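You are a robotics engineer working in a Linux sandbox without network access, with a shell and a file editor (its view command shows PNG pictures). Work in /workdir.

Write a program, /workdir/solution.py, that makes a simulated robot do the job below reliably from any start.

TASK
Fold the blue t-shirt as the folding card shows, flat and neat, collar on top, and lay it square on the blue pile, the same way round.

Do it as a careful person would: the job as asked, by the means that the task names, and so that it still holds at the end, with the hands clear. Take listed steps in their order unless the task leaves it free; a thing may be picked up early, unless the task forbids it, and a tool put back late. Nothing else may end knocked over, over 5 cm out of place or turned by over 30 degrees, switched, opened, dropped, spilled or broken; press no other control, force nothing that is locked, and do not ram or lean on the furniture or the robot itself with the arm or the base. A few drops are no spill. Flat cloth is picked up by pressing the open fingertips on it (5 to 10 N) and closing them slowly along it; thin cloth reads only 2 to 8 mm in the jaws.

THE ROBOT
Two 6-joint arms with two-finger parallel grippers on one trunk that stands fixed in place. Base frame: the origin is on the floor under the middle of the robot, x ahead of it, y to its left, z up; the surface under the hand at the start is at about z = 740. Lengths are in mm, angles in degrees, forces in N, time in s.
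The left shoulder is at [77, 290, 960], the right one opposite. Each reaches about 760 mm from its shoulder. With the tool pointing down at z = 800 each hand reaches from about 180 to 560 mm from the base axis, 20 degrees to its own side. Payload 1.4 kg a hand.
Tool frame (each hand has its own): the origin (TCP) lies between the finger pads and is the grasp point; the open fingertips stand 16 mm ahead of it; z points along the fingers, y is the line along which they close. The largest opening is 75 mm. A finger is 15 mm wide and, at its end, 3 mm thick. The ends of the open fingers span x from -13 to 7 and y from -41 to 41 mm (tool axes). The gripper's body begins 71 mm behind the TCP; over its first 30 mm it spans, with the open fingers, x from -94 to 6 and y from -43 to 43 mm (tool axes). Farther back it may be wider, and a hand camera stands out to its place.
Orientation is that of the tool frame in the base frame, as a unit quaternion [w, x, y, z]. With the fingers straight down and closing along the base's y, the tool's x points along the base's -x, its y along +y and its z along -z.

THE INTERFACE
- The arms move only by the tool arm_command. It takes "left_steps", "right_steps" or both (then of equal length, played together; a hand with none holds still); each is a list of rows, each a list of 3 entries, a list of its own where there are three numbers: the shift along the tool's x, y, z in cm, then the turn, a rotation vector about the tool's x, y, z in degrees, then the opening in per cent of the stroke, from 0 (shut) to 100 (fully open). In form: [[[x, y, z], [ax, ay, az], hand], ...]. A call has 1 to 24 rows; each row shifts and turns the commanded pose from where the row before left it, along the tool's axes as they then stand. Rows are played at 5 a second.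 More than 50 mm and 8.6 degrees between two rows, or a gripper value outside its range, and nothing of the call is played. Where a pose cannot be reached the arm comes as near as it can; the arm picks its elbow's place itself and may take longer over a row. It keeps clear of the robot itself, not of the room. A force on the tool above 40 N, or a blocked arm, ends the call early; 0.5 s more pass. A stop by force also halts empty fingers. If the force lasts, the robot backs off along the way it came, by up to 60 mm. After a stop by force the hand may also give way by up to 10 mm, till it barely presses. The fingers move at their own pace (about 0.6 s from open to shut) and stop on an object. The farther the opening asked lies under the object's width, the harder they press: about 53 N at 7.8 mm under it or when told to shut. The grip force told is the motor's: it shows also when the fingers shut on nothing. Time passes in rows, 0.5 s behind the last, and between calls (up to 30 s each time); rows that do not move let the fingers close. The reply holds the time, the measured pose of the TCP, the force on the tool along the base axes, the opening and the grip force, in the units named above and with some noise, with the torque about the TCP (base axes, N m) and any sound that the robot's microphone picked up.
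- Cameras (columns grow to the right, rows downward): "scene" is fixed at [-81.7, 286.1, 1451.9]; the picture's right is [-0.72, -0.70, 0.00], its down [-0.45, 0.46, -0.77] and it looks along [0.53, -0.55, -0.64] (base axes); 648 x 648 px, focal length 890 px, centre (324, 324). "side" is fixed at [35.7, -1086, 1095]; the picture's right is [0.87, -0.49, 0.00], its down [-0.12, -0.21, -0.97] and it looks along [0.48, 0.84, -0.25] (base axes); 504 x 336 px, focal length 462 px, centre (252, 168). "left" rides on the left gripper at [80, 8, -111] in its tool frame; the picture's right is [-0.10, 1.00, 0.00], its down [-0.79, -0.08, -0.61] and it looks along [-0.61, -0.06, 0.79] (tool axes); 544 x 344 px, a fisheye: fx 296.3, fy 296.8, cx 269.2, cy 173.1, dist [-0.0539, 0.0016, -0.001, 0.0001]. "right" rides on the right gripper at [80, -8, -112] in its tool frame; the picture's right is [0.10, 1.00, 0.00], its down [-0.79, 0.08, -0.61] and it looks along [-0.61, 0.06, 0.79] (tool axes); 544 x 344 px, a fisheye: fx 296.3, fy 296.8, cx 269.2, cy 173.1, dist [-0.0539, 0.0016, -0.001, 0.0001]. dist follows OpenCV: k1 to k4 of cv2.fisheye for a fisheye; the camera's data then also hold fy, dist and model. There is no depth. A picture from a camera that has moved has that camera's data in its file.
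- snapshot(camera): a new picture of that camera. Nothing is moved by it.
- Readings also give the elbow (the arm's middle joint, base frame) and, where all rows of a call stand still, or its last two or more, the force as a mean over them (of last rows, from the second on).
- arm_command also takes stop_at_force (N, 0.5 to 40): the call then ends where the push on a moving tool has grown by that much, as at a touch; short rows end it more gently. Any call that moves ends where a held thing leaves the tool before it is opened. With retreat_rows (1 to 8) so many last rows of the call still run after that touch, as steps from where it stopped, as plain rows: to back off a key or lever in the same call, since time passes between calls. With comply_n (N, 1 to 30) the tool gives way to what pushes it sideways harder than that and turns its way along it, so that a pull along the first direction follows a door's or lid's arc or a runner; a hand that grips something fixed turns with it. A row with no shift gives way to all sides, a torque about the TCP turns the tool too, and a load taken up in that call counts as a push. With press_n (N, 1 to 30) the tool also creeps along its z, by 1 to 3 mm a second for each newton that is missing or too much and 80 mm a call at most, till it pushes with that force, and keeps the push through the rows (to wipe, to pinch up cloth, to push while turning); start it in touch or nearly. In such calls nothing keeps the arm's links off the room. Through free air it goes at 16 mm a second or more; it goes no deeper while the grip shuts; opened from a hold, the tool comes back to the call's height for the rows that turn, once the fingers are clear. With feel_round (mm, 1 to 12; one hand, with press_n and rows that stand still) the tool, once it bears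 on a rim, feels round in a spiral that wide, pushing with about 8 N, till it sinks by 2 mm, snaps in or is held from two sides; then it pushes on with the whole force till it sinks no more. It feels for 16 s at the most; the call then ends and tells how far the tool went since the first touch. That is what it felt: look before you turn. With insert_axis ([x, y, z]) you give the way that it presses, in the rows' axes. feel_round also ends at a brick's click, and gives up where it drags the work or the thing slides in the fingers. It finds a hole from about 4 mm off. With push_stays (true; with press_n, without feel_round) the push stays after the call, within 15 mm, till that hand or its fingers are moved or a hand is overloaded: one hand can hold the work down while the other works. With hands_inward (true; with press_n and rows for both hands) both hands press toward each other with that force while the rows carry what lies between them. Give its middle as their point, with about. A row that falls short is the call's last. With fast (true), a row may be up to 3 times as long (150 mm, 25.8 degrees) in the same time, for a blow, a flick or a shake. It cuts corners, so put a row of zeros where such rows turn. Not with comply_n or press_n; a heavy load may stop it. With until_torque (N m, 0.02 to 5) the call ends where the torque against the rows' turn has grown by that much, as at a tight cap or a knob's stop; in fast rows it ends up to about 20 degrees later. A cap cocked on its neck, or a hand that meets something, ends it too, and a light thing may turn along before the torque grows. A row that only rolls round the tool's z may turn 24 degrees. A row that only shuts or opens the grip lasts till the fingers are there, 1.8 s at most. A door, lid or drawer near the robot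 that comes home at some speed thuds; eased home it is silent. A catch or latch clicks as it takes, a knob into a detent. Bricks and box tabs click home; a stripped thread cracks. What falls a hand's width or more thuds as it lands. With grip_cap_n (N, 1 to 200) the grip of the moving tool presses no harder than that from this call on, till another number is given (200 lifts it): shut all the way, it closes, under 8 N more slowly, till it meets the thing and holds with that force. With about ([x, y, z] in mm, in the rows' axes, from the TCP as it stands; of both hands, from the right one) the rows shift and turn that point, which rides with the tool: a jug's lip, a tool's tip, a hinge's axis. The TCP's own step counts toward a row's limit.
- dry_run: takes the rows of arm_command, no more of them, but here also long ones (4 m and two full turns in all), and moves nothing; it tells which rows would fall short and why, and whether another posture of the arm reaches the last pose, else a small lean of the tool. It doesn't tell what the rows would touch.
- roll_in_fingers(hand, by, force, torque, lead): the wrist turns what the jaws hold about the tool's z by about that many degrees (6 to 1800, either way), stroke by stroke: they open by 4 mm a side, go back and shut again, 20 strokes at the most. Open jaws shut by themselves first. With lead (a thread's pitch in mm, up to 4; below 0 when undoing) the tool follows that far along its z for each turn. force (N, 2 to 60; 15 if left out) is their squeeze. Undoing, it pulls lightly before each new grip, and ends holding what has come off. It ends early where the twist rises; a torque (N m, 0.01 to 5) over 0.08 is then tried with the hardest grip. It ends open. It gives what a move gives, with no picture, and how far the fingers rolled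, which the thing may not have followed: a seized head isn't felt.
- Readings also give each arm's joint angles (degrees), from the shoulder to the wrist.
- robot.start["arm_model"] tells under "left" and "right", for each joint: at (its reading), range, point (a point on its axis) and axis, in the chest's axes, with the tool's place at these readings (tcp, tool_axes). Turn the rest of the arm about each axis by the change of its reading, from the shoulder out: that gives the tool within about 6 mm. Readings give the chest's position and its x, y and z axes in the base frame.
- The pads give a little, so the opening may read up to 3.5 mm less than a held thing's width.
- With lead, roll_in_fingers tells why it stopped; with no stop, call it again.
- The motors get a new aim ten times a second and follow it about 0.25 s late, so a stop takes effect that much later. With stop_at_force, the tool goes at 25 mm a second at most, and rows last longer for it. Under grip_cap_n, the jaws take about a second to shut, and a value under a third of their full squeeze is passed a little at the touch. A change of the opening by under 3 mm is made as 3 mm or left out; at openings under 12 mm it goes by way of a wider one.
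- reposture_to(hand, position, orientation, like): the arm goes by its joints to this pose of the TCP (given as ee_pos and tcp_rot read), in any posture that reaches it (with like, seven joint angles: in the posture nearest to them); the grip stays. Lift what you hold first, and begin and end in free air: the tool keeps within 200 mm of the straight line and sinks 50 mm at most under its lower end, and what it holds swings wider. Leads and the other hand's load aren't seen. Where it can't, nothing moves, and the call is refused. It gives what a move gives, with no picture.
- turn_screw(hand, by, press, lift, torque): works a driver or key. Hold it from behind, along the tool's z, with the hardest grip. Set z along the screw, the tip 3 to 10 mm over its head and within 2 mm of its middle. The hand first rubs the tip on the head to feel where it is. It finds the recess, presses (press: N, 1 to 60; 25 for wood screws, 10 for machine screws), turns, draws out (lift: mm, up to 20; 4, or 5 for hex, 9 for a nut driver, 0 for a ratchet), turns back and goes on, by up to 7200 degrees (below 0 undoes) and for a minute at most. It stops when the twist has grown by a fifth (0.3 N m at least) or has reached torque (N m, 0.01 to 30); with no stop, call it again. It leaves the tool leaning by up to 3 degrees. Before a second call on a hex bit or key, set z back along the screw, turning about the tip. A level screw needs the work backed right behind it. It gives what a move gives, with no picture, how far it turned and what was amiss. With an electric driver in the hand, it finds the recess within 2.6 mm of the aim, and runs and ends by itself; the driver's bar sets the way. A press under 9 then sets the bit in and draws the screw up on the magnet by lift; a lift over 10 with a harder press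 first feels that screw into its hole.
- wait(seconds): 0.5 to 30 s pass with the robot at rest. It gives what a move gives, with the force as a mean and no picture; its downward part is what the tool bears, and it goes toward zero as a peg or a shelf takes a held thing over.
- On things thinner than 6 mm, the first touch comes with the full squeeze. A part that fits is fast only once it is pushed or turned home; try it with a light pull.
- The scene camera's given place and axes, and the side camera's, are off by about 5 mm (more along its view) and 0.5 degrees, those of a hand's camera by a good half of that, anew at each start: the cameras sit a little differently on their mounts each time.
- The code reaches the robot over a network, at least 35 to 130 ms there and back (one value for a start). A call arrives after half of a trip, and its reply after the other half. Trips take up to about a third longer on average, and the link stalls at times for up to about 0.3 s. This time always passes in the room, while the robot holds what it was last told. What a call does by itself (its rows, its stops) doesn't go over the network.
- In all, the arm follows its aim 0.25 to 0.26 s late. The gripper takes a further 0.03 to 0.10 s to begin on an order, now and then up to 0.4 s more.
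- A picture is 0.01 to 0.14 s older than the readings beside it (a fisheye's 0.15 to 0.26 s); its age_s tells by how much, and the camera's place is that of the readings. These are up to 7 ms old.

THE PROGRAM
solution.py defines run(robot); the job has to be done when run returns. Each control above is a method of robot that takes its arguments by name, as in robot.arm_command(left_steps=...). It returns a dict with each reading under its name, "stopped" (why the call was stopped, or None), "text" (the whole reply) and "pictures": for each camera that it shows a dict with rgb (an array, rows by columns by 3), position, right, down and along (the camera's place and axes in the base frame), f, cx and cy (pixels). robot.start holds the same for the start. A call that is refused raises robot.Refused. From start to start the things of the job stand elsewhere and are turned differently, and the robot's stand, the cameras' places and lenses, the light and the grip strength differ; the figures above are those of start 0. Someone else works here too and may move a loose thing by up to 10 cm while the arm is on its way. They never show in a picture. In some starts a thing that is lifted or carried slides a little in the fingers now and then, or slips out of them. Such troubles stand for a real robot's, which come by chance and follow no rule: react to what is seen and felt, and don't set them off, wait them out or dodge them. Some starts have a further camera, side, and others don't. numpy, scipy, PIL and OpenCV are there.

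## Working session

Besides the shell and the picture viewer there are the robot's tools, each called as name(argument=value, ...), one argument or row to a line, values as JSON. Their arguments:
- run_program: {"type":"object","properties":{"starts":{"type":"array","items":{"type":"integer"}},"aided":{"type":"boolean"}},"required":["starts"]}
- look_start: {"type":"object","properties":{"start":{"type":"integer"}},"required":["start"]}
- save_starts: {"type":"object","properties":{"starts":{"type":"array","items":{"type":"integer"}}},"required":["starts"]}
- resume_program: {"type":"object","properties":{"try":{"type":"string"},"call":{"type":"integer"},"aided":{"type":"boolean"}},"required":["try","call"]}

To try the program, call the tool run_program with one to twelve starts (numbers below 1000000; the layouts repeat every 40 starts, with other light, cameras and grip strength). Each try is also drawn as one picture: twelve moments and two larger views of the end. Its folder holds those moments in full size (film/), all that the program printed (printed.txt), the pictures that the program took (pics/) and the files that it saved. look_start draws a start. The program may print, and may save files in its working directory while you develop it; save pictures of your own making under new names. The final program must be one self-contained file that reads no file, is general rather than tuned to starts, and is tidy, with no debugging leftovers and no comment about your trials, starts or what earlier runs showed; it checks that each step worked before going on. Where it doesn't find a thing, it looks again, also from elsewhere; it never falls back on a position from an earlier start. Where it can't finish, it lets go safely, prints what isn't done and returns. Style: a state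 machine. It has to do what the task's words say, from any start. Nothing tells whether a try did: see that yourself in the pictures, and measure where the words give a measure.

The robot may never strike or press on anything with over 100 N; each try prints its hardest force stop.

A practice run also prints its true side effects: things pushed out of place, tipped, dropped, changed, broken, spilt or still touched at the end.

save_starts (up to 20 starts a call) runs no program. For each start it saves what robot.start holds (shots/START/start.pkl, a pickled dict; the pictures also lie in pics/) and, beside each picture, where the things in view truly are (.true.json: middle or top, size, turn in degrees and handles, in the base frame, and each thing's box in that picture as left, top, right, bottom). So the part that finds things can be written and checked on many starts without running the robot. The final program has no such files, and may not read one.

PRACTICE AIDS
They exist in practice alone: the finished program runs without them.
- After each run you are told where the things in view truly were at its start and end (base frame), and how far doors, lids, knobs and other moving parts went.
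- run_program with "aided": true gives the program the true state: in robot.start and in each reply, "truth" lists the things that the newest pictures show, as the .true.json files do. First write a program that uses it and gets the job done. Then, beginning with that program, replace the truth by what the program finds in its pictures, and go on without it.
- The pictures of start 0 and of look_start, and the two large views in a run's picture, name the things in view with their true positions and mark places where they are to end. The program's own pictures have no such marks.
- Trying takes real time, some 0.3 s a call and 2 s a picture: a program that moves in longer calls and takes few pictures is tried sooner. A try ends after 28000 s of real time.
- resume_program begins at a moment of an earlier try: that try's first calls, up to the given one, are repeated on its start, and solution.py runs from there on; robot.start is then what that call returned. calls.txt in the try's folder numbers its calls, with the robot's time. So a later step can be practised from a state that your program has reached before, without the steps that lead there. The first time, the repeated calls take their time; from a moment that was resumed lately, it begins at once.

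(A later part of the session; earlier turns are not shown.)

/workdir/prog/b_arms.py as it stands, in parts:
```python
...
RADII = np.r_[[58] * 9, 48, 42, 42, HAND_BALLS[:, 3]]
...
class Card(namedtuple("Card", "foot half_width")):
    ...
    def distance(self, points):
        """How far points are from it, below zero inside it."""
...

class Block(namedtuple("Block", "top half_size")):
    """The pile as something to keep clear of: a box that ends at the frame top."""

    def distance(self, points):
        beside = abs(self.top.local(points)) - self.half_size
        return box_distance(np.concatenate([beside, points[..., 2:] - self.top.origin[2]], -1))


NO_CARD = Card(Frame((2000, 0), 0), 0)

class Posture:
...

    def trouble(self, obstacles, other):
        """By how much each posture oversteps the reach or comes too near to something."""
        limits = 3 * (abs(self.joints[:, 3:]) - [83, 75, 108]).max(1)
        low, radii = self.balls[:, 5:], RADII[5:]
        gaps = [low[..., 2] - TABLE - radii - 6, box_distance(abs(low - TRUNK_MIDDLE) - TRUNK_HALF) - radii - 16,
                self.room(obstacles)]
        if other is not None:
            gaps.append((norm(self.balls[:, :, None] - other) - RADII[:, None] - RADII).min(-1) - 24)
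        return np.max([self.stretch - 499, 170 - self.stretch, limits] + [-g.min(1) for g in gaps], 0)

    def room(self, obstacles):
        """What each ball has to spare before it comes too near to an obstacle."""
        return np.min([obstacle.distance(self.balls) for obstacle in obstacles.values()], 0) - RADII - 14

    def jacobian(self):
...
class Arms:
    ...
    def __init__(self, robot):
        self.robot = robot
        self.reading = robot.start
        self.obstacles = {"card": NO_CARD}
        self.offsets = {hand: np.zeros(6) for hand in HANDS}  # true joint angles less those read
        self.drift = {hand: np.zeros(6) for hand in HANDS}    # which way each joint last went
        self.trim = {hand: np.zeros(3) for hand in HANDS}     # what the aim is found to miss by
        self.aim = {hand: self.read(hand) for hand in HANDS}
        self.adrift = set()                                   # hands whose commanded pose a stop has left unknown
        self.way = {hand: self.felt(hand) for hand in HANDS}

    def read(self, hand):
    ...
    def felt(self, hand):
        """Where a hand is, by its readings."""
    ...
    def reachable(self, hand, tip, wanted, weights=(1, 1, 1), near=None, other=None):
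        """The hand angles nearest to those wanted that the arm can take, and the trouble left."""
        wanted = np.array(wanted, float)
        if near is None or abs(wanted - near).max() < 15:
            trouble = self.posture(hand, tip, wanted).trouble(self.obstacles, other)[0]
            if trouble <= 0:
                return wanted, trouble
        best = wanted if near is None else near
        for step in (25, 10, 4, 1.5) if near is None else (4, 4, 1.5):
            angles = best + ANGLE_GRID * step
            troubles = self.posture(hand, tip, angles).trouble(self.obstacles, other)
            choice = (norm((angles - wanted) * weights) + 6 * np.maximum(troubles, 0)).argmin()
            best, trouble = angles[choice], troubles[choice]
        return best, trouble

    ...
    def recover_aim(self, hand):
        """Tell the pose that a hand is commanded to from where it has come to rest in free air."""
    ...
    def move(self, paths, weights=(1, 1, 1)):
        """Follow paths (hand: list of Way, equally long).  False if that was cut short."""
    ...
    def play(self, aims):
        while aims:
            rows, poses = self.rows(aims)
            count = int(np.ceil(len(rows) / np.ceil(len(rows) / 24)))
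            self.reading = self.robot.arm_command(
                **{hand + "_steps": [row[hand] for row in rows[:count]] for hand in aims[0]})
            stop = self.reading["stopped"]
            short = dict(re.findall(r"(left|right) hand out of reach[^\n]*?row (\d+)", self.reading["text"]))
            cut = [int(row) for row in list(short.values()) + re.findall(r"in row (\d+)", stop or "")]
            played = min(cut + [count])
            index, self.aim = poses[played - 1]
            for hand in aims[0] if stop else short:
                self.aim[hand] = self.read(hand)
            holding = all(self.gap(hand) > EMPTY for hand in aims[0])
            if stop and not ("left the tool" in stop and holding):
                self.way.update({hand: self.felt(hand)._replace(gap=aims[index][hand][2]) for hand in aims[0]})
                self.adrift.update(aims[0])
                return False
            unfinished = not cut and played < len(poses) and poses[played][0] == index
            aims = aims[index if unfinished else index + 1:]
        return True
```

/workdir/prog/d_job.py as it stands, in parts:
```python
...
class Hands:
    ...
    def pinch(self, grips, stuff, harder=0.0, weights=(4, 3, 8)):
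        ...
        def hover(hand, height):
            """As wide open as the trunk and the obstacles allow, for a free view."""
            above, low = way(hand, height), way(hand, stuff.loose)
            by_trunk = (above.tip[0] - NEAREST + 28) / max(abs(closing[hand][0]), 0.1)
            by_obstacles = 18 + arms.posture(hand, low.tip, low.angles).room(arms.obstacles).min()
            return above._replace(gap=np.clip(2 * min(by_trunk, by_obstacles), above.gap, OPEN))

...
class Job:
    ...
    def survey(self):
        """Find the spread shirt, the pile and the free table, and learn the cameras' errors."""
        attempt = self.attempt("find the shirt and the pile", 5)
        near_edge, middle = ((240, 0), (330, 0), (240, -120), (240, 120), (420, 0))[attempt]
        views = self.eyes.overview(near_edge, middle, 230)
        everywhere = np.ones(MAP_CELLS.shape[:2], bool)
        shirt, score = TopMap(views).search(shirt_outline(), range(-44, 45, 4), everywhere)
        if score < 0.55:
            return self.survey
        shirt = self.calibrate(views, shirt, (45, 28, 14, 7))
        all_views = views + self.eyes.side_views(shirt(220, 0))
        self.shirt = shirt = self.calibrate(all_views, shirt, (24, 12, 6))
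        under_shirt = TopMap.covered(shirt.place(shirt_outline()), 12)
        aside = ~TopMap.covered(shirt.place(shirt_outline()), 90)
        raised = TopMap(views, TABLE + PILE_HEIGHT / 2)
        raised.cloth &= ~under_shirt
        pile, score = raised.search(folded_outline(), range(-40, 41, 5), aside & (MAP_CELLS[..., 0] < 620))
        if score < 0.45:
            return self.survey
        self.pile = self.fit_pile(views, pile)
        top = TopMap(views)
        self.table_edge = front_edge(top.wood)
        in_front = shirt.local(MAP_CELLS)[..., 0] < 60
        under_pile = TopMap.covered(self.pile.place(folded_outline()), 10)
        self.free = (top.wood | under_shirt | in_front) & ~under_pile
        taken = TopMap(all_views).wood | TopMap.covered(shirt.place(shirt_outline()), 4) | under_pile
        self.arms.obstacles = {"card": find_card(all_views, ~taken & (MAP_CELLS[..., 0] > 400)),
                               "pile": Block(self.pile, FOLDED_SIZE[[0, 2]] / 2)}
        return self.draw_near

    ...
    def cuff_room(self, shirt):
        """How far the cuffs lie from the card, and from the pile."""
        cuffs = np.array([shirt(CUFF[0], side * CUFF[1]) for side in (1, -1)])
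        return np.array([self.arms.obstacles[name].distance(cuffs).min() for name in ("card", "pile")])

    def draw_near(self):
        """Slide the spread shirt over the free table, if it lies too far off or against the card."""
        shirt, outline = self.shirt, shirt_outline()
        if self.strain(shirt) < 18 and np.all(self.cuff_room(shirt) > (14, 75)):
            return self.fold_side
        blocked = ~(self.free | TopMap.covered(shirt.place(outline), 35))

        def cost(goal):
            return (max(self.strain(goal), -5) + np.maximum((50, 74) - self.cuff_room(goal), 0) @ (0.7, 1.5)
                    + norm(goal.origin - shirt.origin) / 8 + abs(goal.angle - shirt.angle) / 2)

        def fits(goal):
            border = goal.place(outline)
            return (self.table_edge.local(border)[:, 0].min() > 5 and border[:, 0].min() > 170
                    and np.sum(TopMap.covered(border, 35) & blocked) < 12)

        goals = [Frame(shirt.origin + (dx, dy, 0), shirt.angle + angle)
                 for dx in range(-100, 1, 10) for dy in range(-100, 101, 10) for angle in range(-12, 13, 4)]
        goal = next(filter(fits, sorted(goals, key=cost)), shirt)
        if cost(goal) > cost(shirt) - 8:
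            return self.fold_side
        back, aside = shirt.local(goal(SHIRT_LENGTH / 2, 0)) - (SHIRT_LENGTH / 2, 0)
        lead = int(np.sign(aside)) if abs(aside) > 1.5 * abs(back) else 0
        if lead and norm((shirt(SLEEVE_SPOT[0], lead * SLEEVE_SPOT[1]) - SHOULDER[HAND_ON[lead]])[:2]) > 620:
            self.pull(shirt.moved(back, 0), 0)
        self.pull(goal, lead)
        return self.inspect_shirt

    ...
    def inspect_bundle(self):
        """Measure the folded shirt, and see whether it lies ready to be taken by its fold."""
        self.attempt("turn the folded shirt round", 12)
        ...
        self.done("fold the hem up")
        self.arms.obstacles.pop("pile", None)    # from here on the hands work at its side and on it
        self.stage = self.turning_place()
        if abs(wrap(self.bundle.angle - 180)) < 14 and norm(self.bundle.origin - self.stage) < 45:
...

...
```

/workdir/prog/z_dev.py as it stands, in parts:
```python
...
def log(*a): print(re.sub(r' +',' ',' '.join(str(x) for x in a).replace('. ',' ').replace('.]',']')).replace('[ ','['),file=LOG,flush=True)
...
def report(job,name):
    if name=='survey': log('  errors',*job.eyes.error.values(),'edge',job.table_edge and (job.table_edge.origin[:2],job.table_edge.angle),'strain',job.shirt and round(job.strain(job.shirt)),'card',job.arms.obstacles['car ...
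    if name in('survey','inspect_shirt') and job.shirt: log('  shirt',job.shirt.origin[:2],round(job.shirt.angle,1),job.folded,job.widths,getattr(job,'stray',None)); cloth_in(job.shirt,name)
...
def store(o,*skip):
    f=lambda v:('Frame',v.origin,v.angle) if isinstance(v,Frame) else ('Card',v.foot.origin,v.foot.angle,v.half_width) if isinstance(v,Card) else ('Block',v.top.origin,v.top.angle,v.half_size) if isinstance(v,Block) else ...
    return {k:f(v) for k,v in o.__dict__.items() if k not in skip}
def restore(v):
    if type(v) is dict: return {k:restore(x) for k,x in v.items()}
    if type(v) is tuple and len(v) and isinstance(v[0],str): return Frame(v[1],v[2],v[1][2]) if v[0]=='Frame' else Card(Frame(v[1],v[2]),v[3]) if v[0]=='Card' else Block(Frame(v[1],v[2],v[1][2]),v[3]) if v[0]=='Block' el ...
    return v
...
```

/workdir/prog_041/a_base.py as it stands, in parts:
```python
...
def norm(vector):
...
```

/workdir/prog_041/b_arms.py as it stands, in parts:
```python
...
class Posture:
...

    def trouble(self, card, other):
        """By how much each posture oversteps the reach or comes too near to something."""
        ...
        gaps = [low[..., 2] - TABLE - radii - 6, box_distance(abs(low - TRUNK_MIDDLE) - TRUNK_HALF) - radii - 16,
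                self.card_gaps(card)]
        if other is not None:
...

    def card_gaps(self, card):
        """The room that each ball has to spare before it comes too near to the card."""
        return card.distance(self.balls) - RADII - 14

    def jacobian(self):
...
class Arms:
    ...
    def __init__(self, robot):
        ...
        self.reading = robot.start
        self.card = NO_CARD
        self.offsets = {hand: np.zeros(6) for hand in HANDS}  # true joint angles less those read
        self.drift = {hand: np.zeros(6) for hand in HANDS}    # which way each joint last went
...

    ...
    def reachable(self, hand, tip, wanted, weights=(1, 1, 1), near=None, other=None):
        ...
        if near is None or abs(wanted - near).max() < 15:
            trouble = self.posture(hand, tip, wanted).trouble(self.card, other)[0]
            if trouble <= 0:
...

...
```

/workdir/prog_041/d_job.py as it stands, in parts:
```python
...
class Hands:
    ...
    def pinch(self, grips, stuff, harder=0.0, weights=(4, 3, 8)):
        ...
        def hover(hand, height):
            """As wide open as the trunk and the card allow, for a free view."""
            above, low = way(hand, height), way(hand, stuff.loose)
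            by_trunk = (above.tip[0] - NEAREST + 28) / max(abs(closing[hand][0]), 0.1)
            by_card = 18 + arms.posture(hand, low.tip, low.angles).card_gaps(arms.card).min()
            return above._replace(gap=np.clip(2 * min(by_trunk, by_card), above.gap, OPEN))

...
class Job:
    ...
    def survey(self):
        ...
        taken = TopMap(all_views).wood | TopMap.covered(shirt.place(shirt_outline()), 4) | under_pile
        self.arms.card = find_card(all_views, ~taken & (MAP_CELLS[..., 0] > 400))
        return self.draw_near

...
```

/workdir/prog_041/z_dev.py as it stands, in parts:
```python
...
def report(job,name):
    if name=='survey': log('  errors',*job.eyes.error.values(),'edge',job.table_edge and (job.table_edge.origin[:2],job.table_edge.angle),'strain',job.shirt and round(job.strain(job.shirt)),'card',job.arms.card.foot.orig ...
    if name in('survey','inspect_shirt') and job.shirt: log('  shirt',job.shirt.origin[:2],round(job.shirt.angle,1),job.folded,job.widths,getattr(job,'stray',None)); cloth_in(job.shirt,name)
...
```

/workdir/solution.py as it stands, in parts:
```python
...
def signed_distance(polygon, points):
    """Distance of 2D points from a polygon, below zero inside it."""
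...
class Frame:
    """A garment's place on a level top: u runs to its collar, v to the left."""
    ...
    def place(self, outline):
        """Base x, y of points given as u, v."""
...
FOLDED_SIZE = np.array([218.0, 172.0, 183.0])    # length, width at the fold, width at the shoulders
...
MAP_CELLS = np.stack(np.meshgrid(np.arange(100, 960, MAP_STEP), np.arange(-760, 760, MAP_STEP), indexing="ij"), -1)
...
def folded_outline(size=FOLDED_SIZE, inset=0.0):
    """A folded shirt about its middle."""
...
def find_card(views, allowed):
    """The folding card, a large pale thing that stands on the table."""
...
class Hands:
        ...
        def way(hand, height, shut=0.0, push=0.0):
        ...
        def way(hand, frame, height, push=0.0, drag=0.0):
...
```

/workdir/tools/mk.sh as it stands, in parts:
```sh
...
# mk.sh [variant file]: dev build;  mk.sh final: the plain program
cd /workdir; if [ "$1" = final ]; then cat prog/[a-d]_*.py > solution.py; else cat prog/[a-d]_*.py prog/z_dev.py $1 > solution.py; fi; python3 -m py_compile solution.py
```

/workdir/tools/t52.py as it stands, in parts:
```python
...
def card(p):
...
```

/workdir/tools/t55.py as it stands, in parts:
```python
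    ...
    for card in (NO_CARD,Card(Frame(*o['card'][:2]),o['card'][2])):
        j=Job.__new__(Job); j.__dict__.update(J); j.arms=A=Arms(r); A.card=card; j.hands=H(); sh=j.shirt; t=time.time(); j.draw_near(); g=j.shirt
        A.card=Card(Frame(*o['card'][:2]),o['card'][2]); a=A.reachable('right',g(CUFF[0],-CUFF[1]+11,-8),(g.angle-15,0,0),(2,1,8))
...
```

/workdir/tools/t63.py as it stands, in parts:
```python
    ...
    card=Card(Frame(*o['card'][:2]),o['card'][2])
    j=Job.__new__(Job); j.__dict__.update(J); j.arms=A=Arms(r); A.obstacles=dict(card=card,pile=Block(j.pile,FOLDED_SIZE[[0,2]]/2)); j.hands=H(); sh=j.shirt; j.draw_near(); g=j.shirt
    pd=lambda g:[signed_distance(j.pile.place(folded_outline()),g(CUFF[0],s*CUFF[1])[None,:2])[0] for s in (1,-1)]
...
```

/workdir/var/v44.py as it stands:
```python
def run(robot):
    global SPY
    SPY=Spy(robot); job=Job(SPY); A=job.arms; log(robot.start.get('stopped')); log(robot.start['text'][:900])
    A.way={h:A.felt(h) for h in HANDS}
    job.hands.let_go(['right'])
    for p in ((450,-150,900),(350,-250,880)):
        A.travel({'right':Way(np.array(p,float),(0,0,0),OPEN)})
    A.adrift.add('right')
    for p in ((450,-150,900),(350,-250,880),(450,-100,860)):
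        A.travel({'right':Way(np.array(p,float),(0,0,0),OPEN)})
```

```bash
cd /workdir; cp prog/b_arms.py /tmp/b_new.py; cp prog/d_job.py /tmp/d_new.py; python3 - <<'EOF'
p='prog/b_arms.py'; s=open(p).read()
def rep(a,b,n=1):
    global s
    assert s.count(a)==n,(a,s.count(a)); s=s.replace(a,b)
a=s.index("class Block("); b=s.index("NO_CARD = "); s=s[:a]+s[b:]
rep("def trouble(self, obstacles, other):","def trouble(self, card, other):")
rep("                self.room(obstacles)]","                self.card_gaps(card)]")
rep('''    def room(self, obstacles):
        """What each ball has to spare before it comes too near to an obstacle."""
        return np.min([obstacle.distance(self.balls) for obstacle in obstacles.values()], 0) - RADII - 14
''','''    def card_gaps(self, card):
        """The room that each ball has to spare before it comes too near to the card."""
        return card.distance(self.balls) - RADII - 14
''')
rep('        self.obstacles = {"card": NO_CARD}\n',"        self.card = NO_CARD\n")
rep(".trouble(self.obstacles, other)",".trouble(self.card, other)",2)
open(p,'w').write(s)
p='prog/d_job.py'; s=open(p).read()
rep("the trunk and the obstacles allow","the trunk and the card allow")
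rep("by_obstacles","by_card",2); rep(".room(arms.obstacles)",".card_gaps(arms.card)")
rep('''        self.arms.obstacles = {"card": find_card(all_views, ~taken & (MAP_CELLS[..., 0] > 400)),
                               "pile": Block(self.pile, FOLDED_SIZE[[0, 2]] / 2)}
''','''        self.arms.card = find_card(all_views, ~taken & (MAP_CELLS[..., 0] > 400))
''')
rep('''        return np.array([self.arms.obstacles[name].distance(cuffs).min() for name in ("card", "pile")])
''','''        return np.array([self.arms.card.distance(cuffs).min(),
                         signed_distance(self.pile.place(folded_outline()), cuffs[:, :2]).min()])
''')
rep('''        self.arms.obstacles.pop("pile", None)    # from here on the hands work at its side and on it
''','')
import re
s=re.sub(r"np.maximum\(\(50, \d+\) - self.cuff_room","np.maximum((50, 76) - self.cuff_room",s); rep("> (14, 75)","> (14, 66)")
rep("if it lies too far off or against the card","if it lies too far off or against the card or the pile")
open(p,'w').write(s)
p='prog/z_dev.py'; s=open(p).read()
rep("job.arms.obstacles['card']","job.arms.card",3)
rep("else ('Block',v.top.origin,v.top.angle,v.half_size) if isinstance(v,Block) ","")
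rep("else Block(Frame(v[1],v[2],v[1][2]),v[3]) if v[0]=='Block' ","")
open(p,'w').write(s)
for t in('t63','t64','t67'):
    p='tools/%s.py'%t; s=open(p).read(); rep("A.obstacles=dict(card=card,pile=Block(j.pile,FOLDED_SIZE[[0,2]]/2));","A.card=card;"); open(p,'w').write(s)
EOF
python3 tools/t63.py > v/t63_after.txt; diff v/t63_before.txt v/t63_after.txt | grep '^>'; python3 tools/t64.py | egrep '^ ?(1|2|5|32) '; tools/mk.sh final; diff prog_041/solution.py solution.py; tools/mk.sh var/v44.py
```

```text
>  1 shirt [333. 160.] 2 pile [ 440. -338.] -3 | move [-83. -98.] 0 strain 149>23 card 71>131 pile [686. 220.]>[576.  92.]
>  2 shirt [334. 103.] -2 pile [ 473. -284.] 3 | move [-58. -52.] 8 strain 104>47 card 101>116 pile [545. 101.]>[527.  77.]
> 32 shirt [309.  39.] 8 pile [ 415. -296.] -20 | move [-55.  38.] -8 strain 69>21 card 49>50 pile [569. 162.]>[549.  77.]
 1 cuff [146. 164.] [131.  92.] strain 23 [-15.  18.   0.] ball 50 (#11) finger 23 ball 40 (#11) finger 35
 2 cuff [167. 111.] [117.  77.] strain 47 [-10.  27.   0.] ball 28 (#0) finger 24 ball 13 (#9) finger 24
 5 cuff [141. 151.] [57. 79.] strain -4 [-15.  14.   0.] ball 42 (#11) finger 14 ball 32 (#9) finger 24
32 cuff [119. 161.] [50. 77.] strain 21 [-15.  25.   0.] ball 37 (#11) finger 11 ball 23 (#11) finger 19
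245a246
>         self.adrift = set()                                   # hands whose commanded pose a stop has left unknown
301,302c302,316
<         return not ends or self.move({hand: [between(self.way[hand], end, mix(share, ease(share), 0.5))
<                                              for share in shares(count)] for hand, end in ends.items()})
---
>         if ends and not self.move({hand: [between(self.way[hand], end, mix(share, ease(share), 0.5))
>                                           for share in shares(count)] for hand, end in ends.items()}):
>             return False
>         for hand in self.adrift & set(ends):
>             self.recover_aim(hand)
>         return True
> 
>     def recover_aim(self, hand):
>         """Tell the pose that a hand is commanded to from where it has come to rest in free air."""
>         (tcp, axes), felt, way = self.aim[hand], self.felt(hand), self.way[hand]
>         felt_axes, meant_axes = tool_axes([felt.angles, way.angles])
>         self.aim[hand] = (tcp + felt.tip - way.tip - (felt_axes - meant_axes) @ FINGERTIP,
>                           felt_axes @ meant_axes.T @ axes)
>         self.adrift.remove(hand)
>         self.move({hand: [way] * 2})
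367a382
>                 self.adrift.update(aims[0])
710a726
> FARTHEST = 730.0   # farther from its shoulder than this, a hand lies too flat to let go of cloth
718a735,739
> def within_reach(hand, tip):
>     out = (tip - SHOULDER[hand]) * [1, 1, 0]
>     return tip - unit(out) * max(norm(out) - FARTHEST, 0)
> 
> 
805a827,842
>         def look():
>             if not arms.move({hand: [hover(hand, stuff.loose + 20)] * 2 for hand in grips}, weights):
>                 return False
>             arms.settle(grips, (1, 1, 0))
>             off.update({hand: self.edge_shift(hand, grip, grip.edge[2] + min(stuff.loose / 2 + 1, 6))
>                         for hand, grip in grips.items() if len(grip.borders)})
>             return all(shift is not None for shift in off.values())
> 
>         def lower():
>             return arms.move({hand: [way(hand, stuff.loose + up) for up in (20, 17, 14)] for hand in grips}, weights)
> 
>         def close():
>             pushes = self.press({hand: way(hand, stuff.pressed) for hand in grips}, stuff.force + harder, weights)
>             return pushes and arms.move({hand: [way(hand, stuff.pressed, shut, pushes[hand])
>                                                 for shut in np.r_[0, shares(6), 1]] for hand in grips}, weights)
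> 
807,820c844,846
<         arms.move({hand: [hover(hand, stuff.loose + 20)] * 2 for hand in grips}, weights)
<         arms.settle(grips, (1, 1, 0))
<         for hand, grip in grips.items():
<             if len(grip.borders):
<                 off[hand] = self.edge_shift(hand, grip, grip.edge[2] + min(stuff.loose / 2 + 1, 6))
<             if off[hand] is None:
<                 self.let_go(grips)
<                 return None
<         arms.move({hand: [way(hand, stuff.loose + height) for height in (20, 17, 14)] for hand in grips}, weights)
<         pushes = self.press({hand: way(hand, stuff.pressed) for hand in grips}, stuff.force + harder, weights)
<         if pushes and arms.move({hand: [way(hand, stuff.pressed, shut, pushes[hand]) for shut in np.r_[0, shares(6), 1]]
<                                  for hand in grips}, weights):
<             if all(arms.gap(hand) > max(EMPTY, stuff.thinnest - harder) for hand in grips):
<                 return off
---
>         enough = max(EMPTY, stuff.thinnest - harder)
>         if look() and lower() and close() and all(arms.gap(hand) > enough for hand in grips):
>             return off
899c925
< SLEEVE_ARCH, SLEEVE_BOW = Arch(0.68, 0.4, 12), 40.0
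---
> SLEEVE_ARCH, SLEEVE_BOW, SLEEVE_WEIGHTS = Arch(0.68, 0.4, 12), 40.0, (2, 1, 8)
1067c1093,1096
<         return min(self.arms.card.distance(shirt(CUFF[0], side * CUFF[1])) for side in (1, -1))
---
>         """How far the cuffs lie from the card, and from the pile."""
>         cuffs = np.array([shirt(CUFF[0], side * CUFF[1]) for side in (1, -1)])
>         return np.array([self.arms.card.distance(cuffs).min(),
>                          signed_distance(self.pile.place(folded_outline()), cuffs[:, :2]).min()])
1070c1099
<         """Slide the spread shirt over the free table, if it lies too far off or against the card."""
---
>         """Slide the spread shirt over the free table, if it lies too far off or against the card or the pile."""
1072c1101
<         if self.strain(shirt) < 18 and self.cuff_room(shirt) > 14:
---
>         if self.strain(shirt) < 18 and np.all(self.cuff_room(shirt) > (14, 66)):
1077c1106
<             return (max(self.strain(goal), -5) + max(50 - self.cuff_room(goal), 0) * 0.7
---
>             return (max(self.strain(goal), -5) + np.maximum((50, 76) - self.cuff_room(goal), 0) @ (0.7, 1.5)
1114c1143
<         off = self.hands.pinch({hand: grip}, ONE_LAYER, retries / 2, (2, 1, 8))
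---
>         off = self.hands.pinch({hand: grip}, ONE_LAYER, retries / 2, SLEEVE_WEIGHTS)
1116c1145
<             tip = self.across_crease(self.arms.way[hand].tip - off[hand], side) + off[hand]
---
>             tip = within_reach(hand, self.across_crease(self.arms.way[hand].tip - off[hand], side) + off[hand])
1133c1162
<         held = self.hands.pinch({hand: grip}, ONE_LAYER._replace(loose=8, follow=0.5), retries / 2, (2, 1, 8))
---
>         held = self.hands.pinch({hand: grip}, ONE_LAYER._replace(loose=8, follow=0.5), retries / 2, SLEEVE_WEIGHTS)
```

resume_program(
  try="041_start1002",
  call=21,
)

```text
start 1002: the program ran to its end; ended at 51 s after 7 calls; force stops 1, the hardest at 40 N; side effects: none; picture: runs/047_start1002/film.png
truly, at the start (base frame, mm): blue t-shirt middle [554.0, 81.0, 742.0], its own corners (two of the hem, then the upper outer ends) [[314.0, -73.0, 742.0], [331.0, 260.0, 742.0], [682.0, 328.0, 743.0], [656.0, -176.0, 743.0]], the middle of its top edge [757.0, 71.0, 742.0], 100% lying open; folded blue t-shirt middle [461.0, -295.0, 792.0], turned -86.0 degrees; folded blue t-shirt middle [474.0, -292.0, 771.0], turned -85.0 degrees; folded blue t-shirt middle [467.0, -290.0, 750.0], turned -88.0 degrees
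truly, at the end (base frame, mm): blue t-shirt middle [479.0, 73.0, 742.0], its own corners (two of the hem, then the upper outer ends) [[247.0, -91.0, 742.0], [249.0, 240.0, 742.0], [596.0, 324.0, 742.0], [592.0, -179.0, 743.0]], the middle of its top edge [681.0, 72.0, 742.0], 100% lying open; folded blue t-shirt middle [462.0, -297.0, 792.0], turned -87.0 degrees; folded blue t-shirt middle [474.0, -294.0, 771.0], turned -86.0 degrees; folded blue t-shirt middle [468.0, -291.0, 750.0], turned -88.0 degrees
```

```bash
cd /workdir; cat runs/047_start1002/log.txt | egrep -v '^(left|chest)' | cut -c1-330
```

```text
stopped in row 3 (right hand): the force on the tool passed its limit at 40 N (the readings are from after the stop); the commanded pose is now the measured one
time_s: 39.2
right_ee_pos: [582.8, -210.8, 813.8]
right_tcp_rot: [0.15, 0.063, 0.985, -0.055]
right_ft_force: [-2.0, -1.1, -1.4]
right_moment: [0.01, -0.01, 0.04]
right_finger_gap: 75.1
right_finger_force: 0.1
right_joint angles: [11.6, 63.7, 0.0, 44.9, 56.3, 100.6, 17.4]
right_elbow: [310.8, -249.0, 1077.0]
right joints allow a turn about the tool's z of: [100.0, -140.0]
stops so far: 1, the hardest at 40 N
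stopped in row 3 (right hand): the force on the tool passed its limit at 40 N (the readings are from after
 #1 let_go t41 | r [587 -213 869] A[-8 21 -4] e[-0 0 4] r[-0 -0 0] F[0 0 -1] g75.1 
 #2 travel t43 | r [450 -150 900] A[0 0 0] e[-5 -3 -5] r[-1 -2 -1] F[4 1 -0] g75.1 
 #3 travel t44 | r [350 -250 880] A[0 0 0] e[-3 -0 4] r[0 -1 0] F[4 2 0] g75.1 
 #4 travel t46 | r [450 -150 900] A[0 0 0] e[1 1 5] r[-0 -0 0] F[-5 -2 -0] g75.1 
 #5 recover_aim t47 | r [450 -150 900] A[0 0 0] e[-4 -0 4] r[-1 -1 -0] F[-0 -1 3] g75.1 
 #6 travel t49 | r [350 -250 880] A[0 0 0] e[-3 -1 1] r[1 -1 0] F[3 2 0] g75.1 
 #7 travel t51 | r [450 -100 860] A[0 0 0] e[-3 0 -1] r[-0 -0 0] F[-5 -3 -2] g75.1 
```

```bash
cd /workdir; for s in 037_start253 035_start220; do echo "-- $s"; grep -B1 -A7 'out of reach' runs/$s/log.txt | egrep -v '^ (T|search|tips)' | cut -c1-250 | head -16; done; echo '-- 321'; grep -A3 'out of reach' runs/039_start321/log.txt | egrep -v '^ (T|search|tips)' | cut -c1-200 | sed -n '1,6p;$p'; grep ' travel ' runs/039_start321/log.txt | grep -o '| r [^|]*' | grep -o 'e\[[^]]*\]' | tr '\n' ' '; echo; sed -n 26,33p runs/041_start1002/calls.txt
```

```text
-- 037_start253
 landing [-28 9.8]
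 ! left hand out of reach, approached as far as the arm can: row 1 (row 1: the arm can't take that pose from this posture; short by 0.0 mm and 5.0 degrees)
 #113 release t203 | r [249 -453 902] A[68 19 2] e[3 -0 -1] r[1 -1 -0] F[0 0 -2] g35.7 | l [306 -254 902] A[-105 46 3] e[-10 9 -27] r[-1 0 1] F[-1 1 -2] g36.0 
== inspect_pile call 113 t203 real1987
 #114 travel t208 | r [290 -310 910] A[0 0 0] e[-2 0 -4] r[-0 -1 -1] F[-4 -1 -2] g72.8 | l [300 330 910] A[0 0 0] e[-15 10 -26] r[-1 -1 0] F[-4 -2 -1] g74.5 
 #116 travel t209 | r [319 -316 987] A[-8 0 0] e[2 1 -3] r[-0 0 -1] F[-4 0 -2] g72.8 
 #118 travel t211 | r [288 -421 987] A[-8 0 0] e[-4 -0 -0] r[0 -1 -1] F[-1 1 -1] g72.8 
 print [-21 3] 1.6 neck [89 6] over [8 6 25]
-- 035_start220
 #36 travel t74 | r [248 -45 825] A[93 40 0] e[0 -0 -2] r[-0 -1 -0] F[-0 0 2] g74.9 | l [242 55 825] A[-87 40 0] e[1 1 -4] r[-0 -1 0] F[-1 -0 1] g68.6 
 ! left hand out of reach, approached as far as the arm can: row 2 (row 2: the arm would meet the robot's body; short by 7.0 mm and 0.0 degrees)
 ! left hand out of reach, approached as far as the arm can: row 1 (row 1: the arm would meet the robot's body; short by 17.0 mm and 1.0 degrees)
 #38 pinch t76 | r [248 -45 775] A[93 40 0] e[-0 1 -3] r[1 -0 -0] F[-1 0 1] g74.9 | l [242 55 775] A[-87 40 0] e[6 -3 8] r[-1 0 1] F[2 -0 2] g68.6 
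 shift left [6.6 -1.1 0 ]
 shift right [-2.2 2.9 0 ]
 ! left hand out of reach, approached as far as the arm can: row 1 (row 1: the arm would meet the robot's body; short by 13.0 mm and 1.0 degrees)
 #42 pinch t78 | r [246 -42 769] A[93 40 0] e[-0 -1 -2] r[0 -0 -0] F[1 -0 2] g36.0 | l [249 54 769] A[-87 40 0] e[-9 4 -6] r[-1 -0 -0] F[1 -0 2] g35.6 
 #43 bear t80 | r [246 -42 744] A[93 40 0] e[1 1 2] r[0 1 -0] F[-1 -2 7] g36.0 | l [249 54 744] A[-87 40 0] e[-5 -2 1] r[-2 2 1] F[-1 1 10] g35.6 
 #44 bear t82 | r [246 -42 744] A[93 40 0] e[1 1 2] r[0 1 -1] F[-1 -2 9] g36.0 | l [249 54 744] A[-87 40 0] e[-4 -3 1] r[-2 2 1] F[-2 2 9] g35.6 
 #45 pinch t84 | r [255 -41 744] A[93 40 0] e[1 4 2] r[1 1 -1] F[-2 -3 10] g5.0 | l [258 54 744] A[-87 40 0] e[-6 -6 0] r[-2 3 1] F[-3 2 10] g3.6 
 #48 fold_hem t86 | r [240 -42 756] A[93 40 0] e[1 1 2] r[-1 1 0] F[2 1 -2] g5.0 | l [243 54 756] A[-87 40 0] e[-11 6 -4] r[-0 0 -1] F[3 -0 -2] g3.6 
 #49 lay_over t90 | r [584 -34 772] A[93 40 -15] e[-3 2 1] r[0 -0 1] F[-0 -1 1] g5.0 | l [579 62 772] A[-87 40 15] e[-7 -1 -9] r[-1 -1 -1] F[-0 -1 3] g3.3 
 #50 release t92 | r [584 -34 842] A[93 40 -15] e[9 0 6] r[0 0 -1] F[6 2 1] g27.7 | l [579 62 842] A[-87 40 15] e[1 3 -4] r[-1 -0 0] F[5 -0 1] g28.1 
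-- 321
 ! right hand out of reach, approached as far as the arm can: row 18 (row 18: the arm is stretched; short by 23.0 mm and 7.0 degrees)
 ! right hand out of reach, approached as far as the arm can: row 1 (row 1: the arm is stretched; short by 18.0 mm and 4.0 degrees)
 #35 lay_over t64 | r [638 244 749] A[-7 50 68] e[-4 -15 44] r[18 19 -3] F[-2 -1 3] g1.9 
 ! right hand out of reach, approached as far as the arm can: row 1 (row 1: the arm is stretched; short by 25.0 mm and 4.0 degrees)
 ! right hand out of reach, approached as far as the arm can: row 1 (row 1: the arm is stretched; short by 28.0 mm and 4.0 degrees)
 ! right hand out of reach, approached as far as the arm can: row 1 (row 1: the arm is stretched; short by 24.0 mm and 3.0 degrees)
 #44 travel t75 | r [287 -15 939] A[0 0 0] e[1 4 -2] r[2 -3 -2] F[-0 -0 -2] g74.4 | l [287 255 939] A[0 0 0] e[-2 2 -1] r[1 -1 0] F[0 1 -2] g74.4 
e[-0 -0 2] e[-2 -3 -3] e[-1 2 -2] e[-0 1 2] e[0 -1 -2] e[-2 -2 -2] e[1 4 -2] e[4 3 12] e[2 1 1] e[-4 -3 -4] e[-1 -1 -10] e[5 1 11] e[-0 -3 4] e[-0 -3 -2] e[2 3 8] e[-3 -2 -1] e[3 1 6] e[2 7 5] e[2 7 8] e[-4 -3 -5] e[0 5 10] e[3 6 4] e[-0 6 7] e[-2 3 10] 
26 45.7 s arm_command
27 48.3 s arm_command
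28 52.7 s arm_command
29 55.0 s arm_command
30 58.7 s arm_command
31 58.8 s snapshot
32 58.9 s snapshot
33 58.9 s snapshot
```

```bash
cd /workdir; python3 - <<'EOF'
import re,glob,numpy as np
big=[];n=0
for f in sorted(glob.glob('/workdir/runs/0[34]*_start*/log.txt')):
    if f.split('/')[-2][:3]<'036' or f.split('/')[-2][:3] in('044','047'): continue
    hit=False
    for l in open(f):
        if l.startswith(' !'): hit=True
        if ' travel ' in l:
            for m in re.finditer(r'e\[(.*?)\] r\[(.*?)\]',l):
                e=np.linalg.norm([float(x) for x in m[1].split()]); n+=1
                if e>9.5: big.append((f.split('/')[-2],hit,round(e)))
print(n,[b for b in big if not b[1]]); print([b[::2] for b in big if b[1]])
EOF
```

```text
3001 [('036_start250', False, 10), ('037_start260', False, 13), ('038_start16', False, 10), ('038_start16', False, 11), ('038_start220', False, 10), ('038_start220', False, 12), ('038_start233', False, 11), ('038_start281', False, 11), ('045_start442', False, 10), ('045_start482', False, 14), ('045_start482', False, 10), ('045_start482', False, 10), ('045_start482', False, 10), ('046_start442', False, 19), ('046_start482', False, 14), ('046_start501', False, 10), ('046_start522', False, 21)]
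[('037_start253', 32), ('037_start281', 25), ('038_start62', 10), ('038_start62', 10), ('038_start62', 10), ('038_start62', 16), ('039_start321', 13), ('039_start321', 10), ('039_start321', 12), ('039_start321', 11), ('039_start321', 11), ('039_start321', 11)]
```

```bash
cd /workdir; python3 - <<'EOF'
p='prog/b_arms.py'; s=open(p).read()
def rep(a,b,n=1):
    global s
    assert s.count(a)==n,(a,s.count(a)); s=s.replace(a,b)
rep("                self.adrift.update(aims[0])\n","")
rep('''                self.aim[hand] = self.read(hand)
            holding''','''                self.aim[hand] = self.read(hand)
                self.adrift.add(hand)
            holding''')
rep("# hands whose commanded pose a stop has left unknown","# hands whose aim is in doubt since a call was cut short")
rep('''        for hand in self.adrift & set(ends):
            self.recover_aim(hand)
        return True
''','''        for hand in self.adrift & set(ends):
            self.adrift.remove(hand)
            if norm(self.felt(hand).tip - self.way[hand].tip) > 9:
                self.recover_aim(hand)
        return True
''')
rep('''        self.adrift.remove(hand)
        self.move({hand: [way] * 2})''','''        self.move({hand: [way] * 2})''')
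open(p,'w').write(s)
EOF
sed -n '/def travel/,/def parked/p' prog/b_arms.py; tools/mk.sh final; awk 'length>120' solution.py; python3 -m pyflakes solution.py 2>&1 | head; mkdir -p prog_048; cp prog/*.py solution.py prog_048/; python3 -c "
import random; r=random.SystemRandom(); s=[r.randrange(2000,1000000) for _ in range(12)]; print(s,[x%40 for x in s])"
```

```text
    def travel(self, goals, weights=(1, 1, 1)):
        """Go straight to the goals (hand: Way) through free air, starting and ending gently."""
        ends, count = {}, 0
        for hand, goal in goals.items():
            self.trim[hand] = np.zeros(3)
            goal = goal._replace(angles=self.reachable(hand, goal.tip, goal.angles, weights)[0])
            if stride(self.way[hand], goal) > 0.1 or abs(goal.gap - self.way[hand].gap) > 2:
                ends[hand], count = goal, max(count, int(1.3 * stride(self.way[hand], goal)) + 2)
        if ends and not self.move({hand: [between(self.way[hand], end, mix(share, ease(share), 0.5))
                                          for share in shares(count)] for hand, end in ends.items()}):
            return False
        for hand in self.adrift & set(ends):
            self.adrift.remove(hand)
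            if norm(self.felt(hand).tip - self.way[hand].tip) > 9:
                self.recover_aim(hand)
        return True

    def recover_aim(self, hand):
        """Tell the pose that a hand is commanded to from where it has come to rest in free air."""
        (tcp, axes), felt, way = self.aim[hand], self.felt(hand), self.way[hand]
        felt_axes, meant_axes = tool_axes([felt.angles, way.angles])
        self.aim[hand] = (tcp + felt.tip - way.tip - (felt_axes - meant_axes) @ FINGERTIP,
                          felt_axes @ meant_axes.T @ axes)
        self.move({hand: [way] * 2})

    def parked(self, hand):
python3.13: No module named pyflakes
[201593, 369601, 122021, 672978, 168634, 395219, 240501, 315990, 591210, 285184, 17274, 488007] [33, 1, 21, 18, 34, 19, 21, 30, 10, 24, 34, 7]
```

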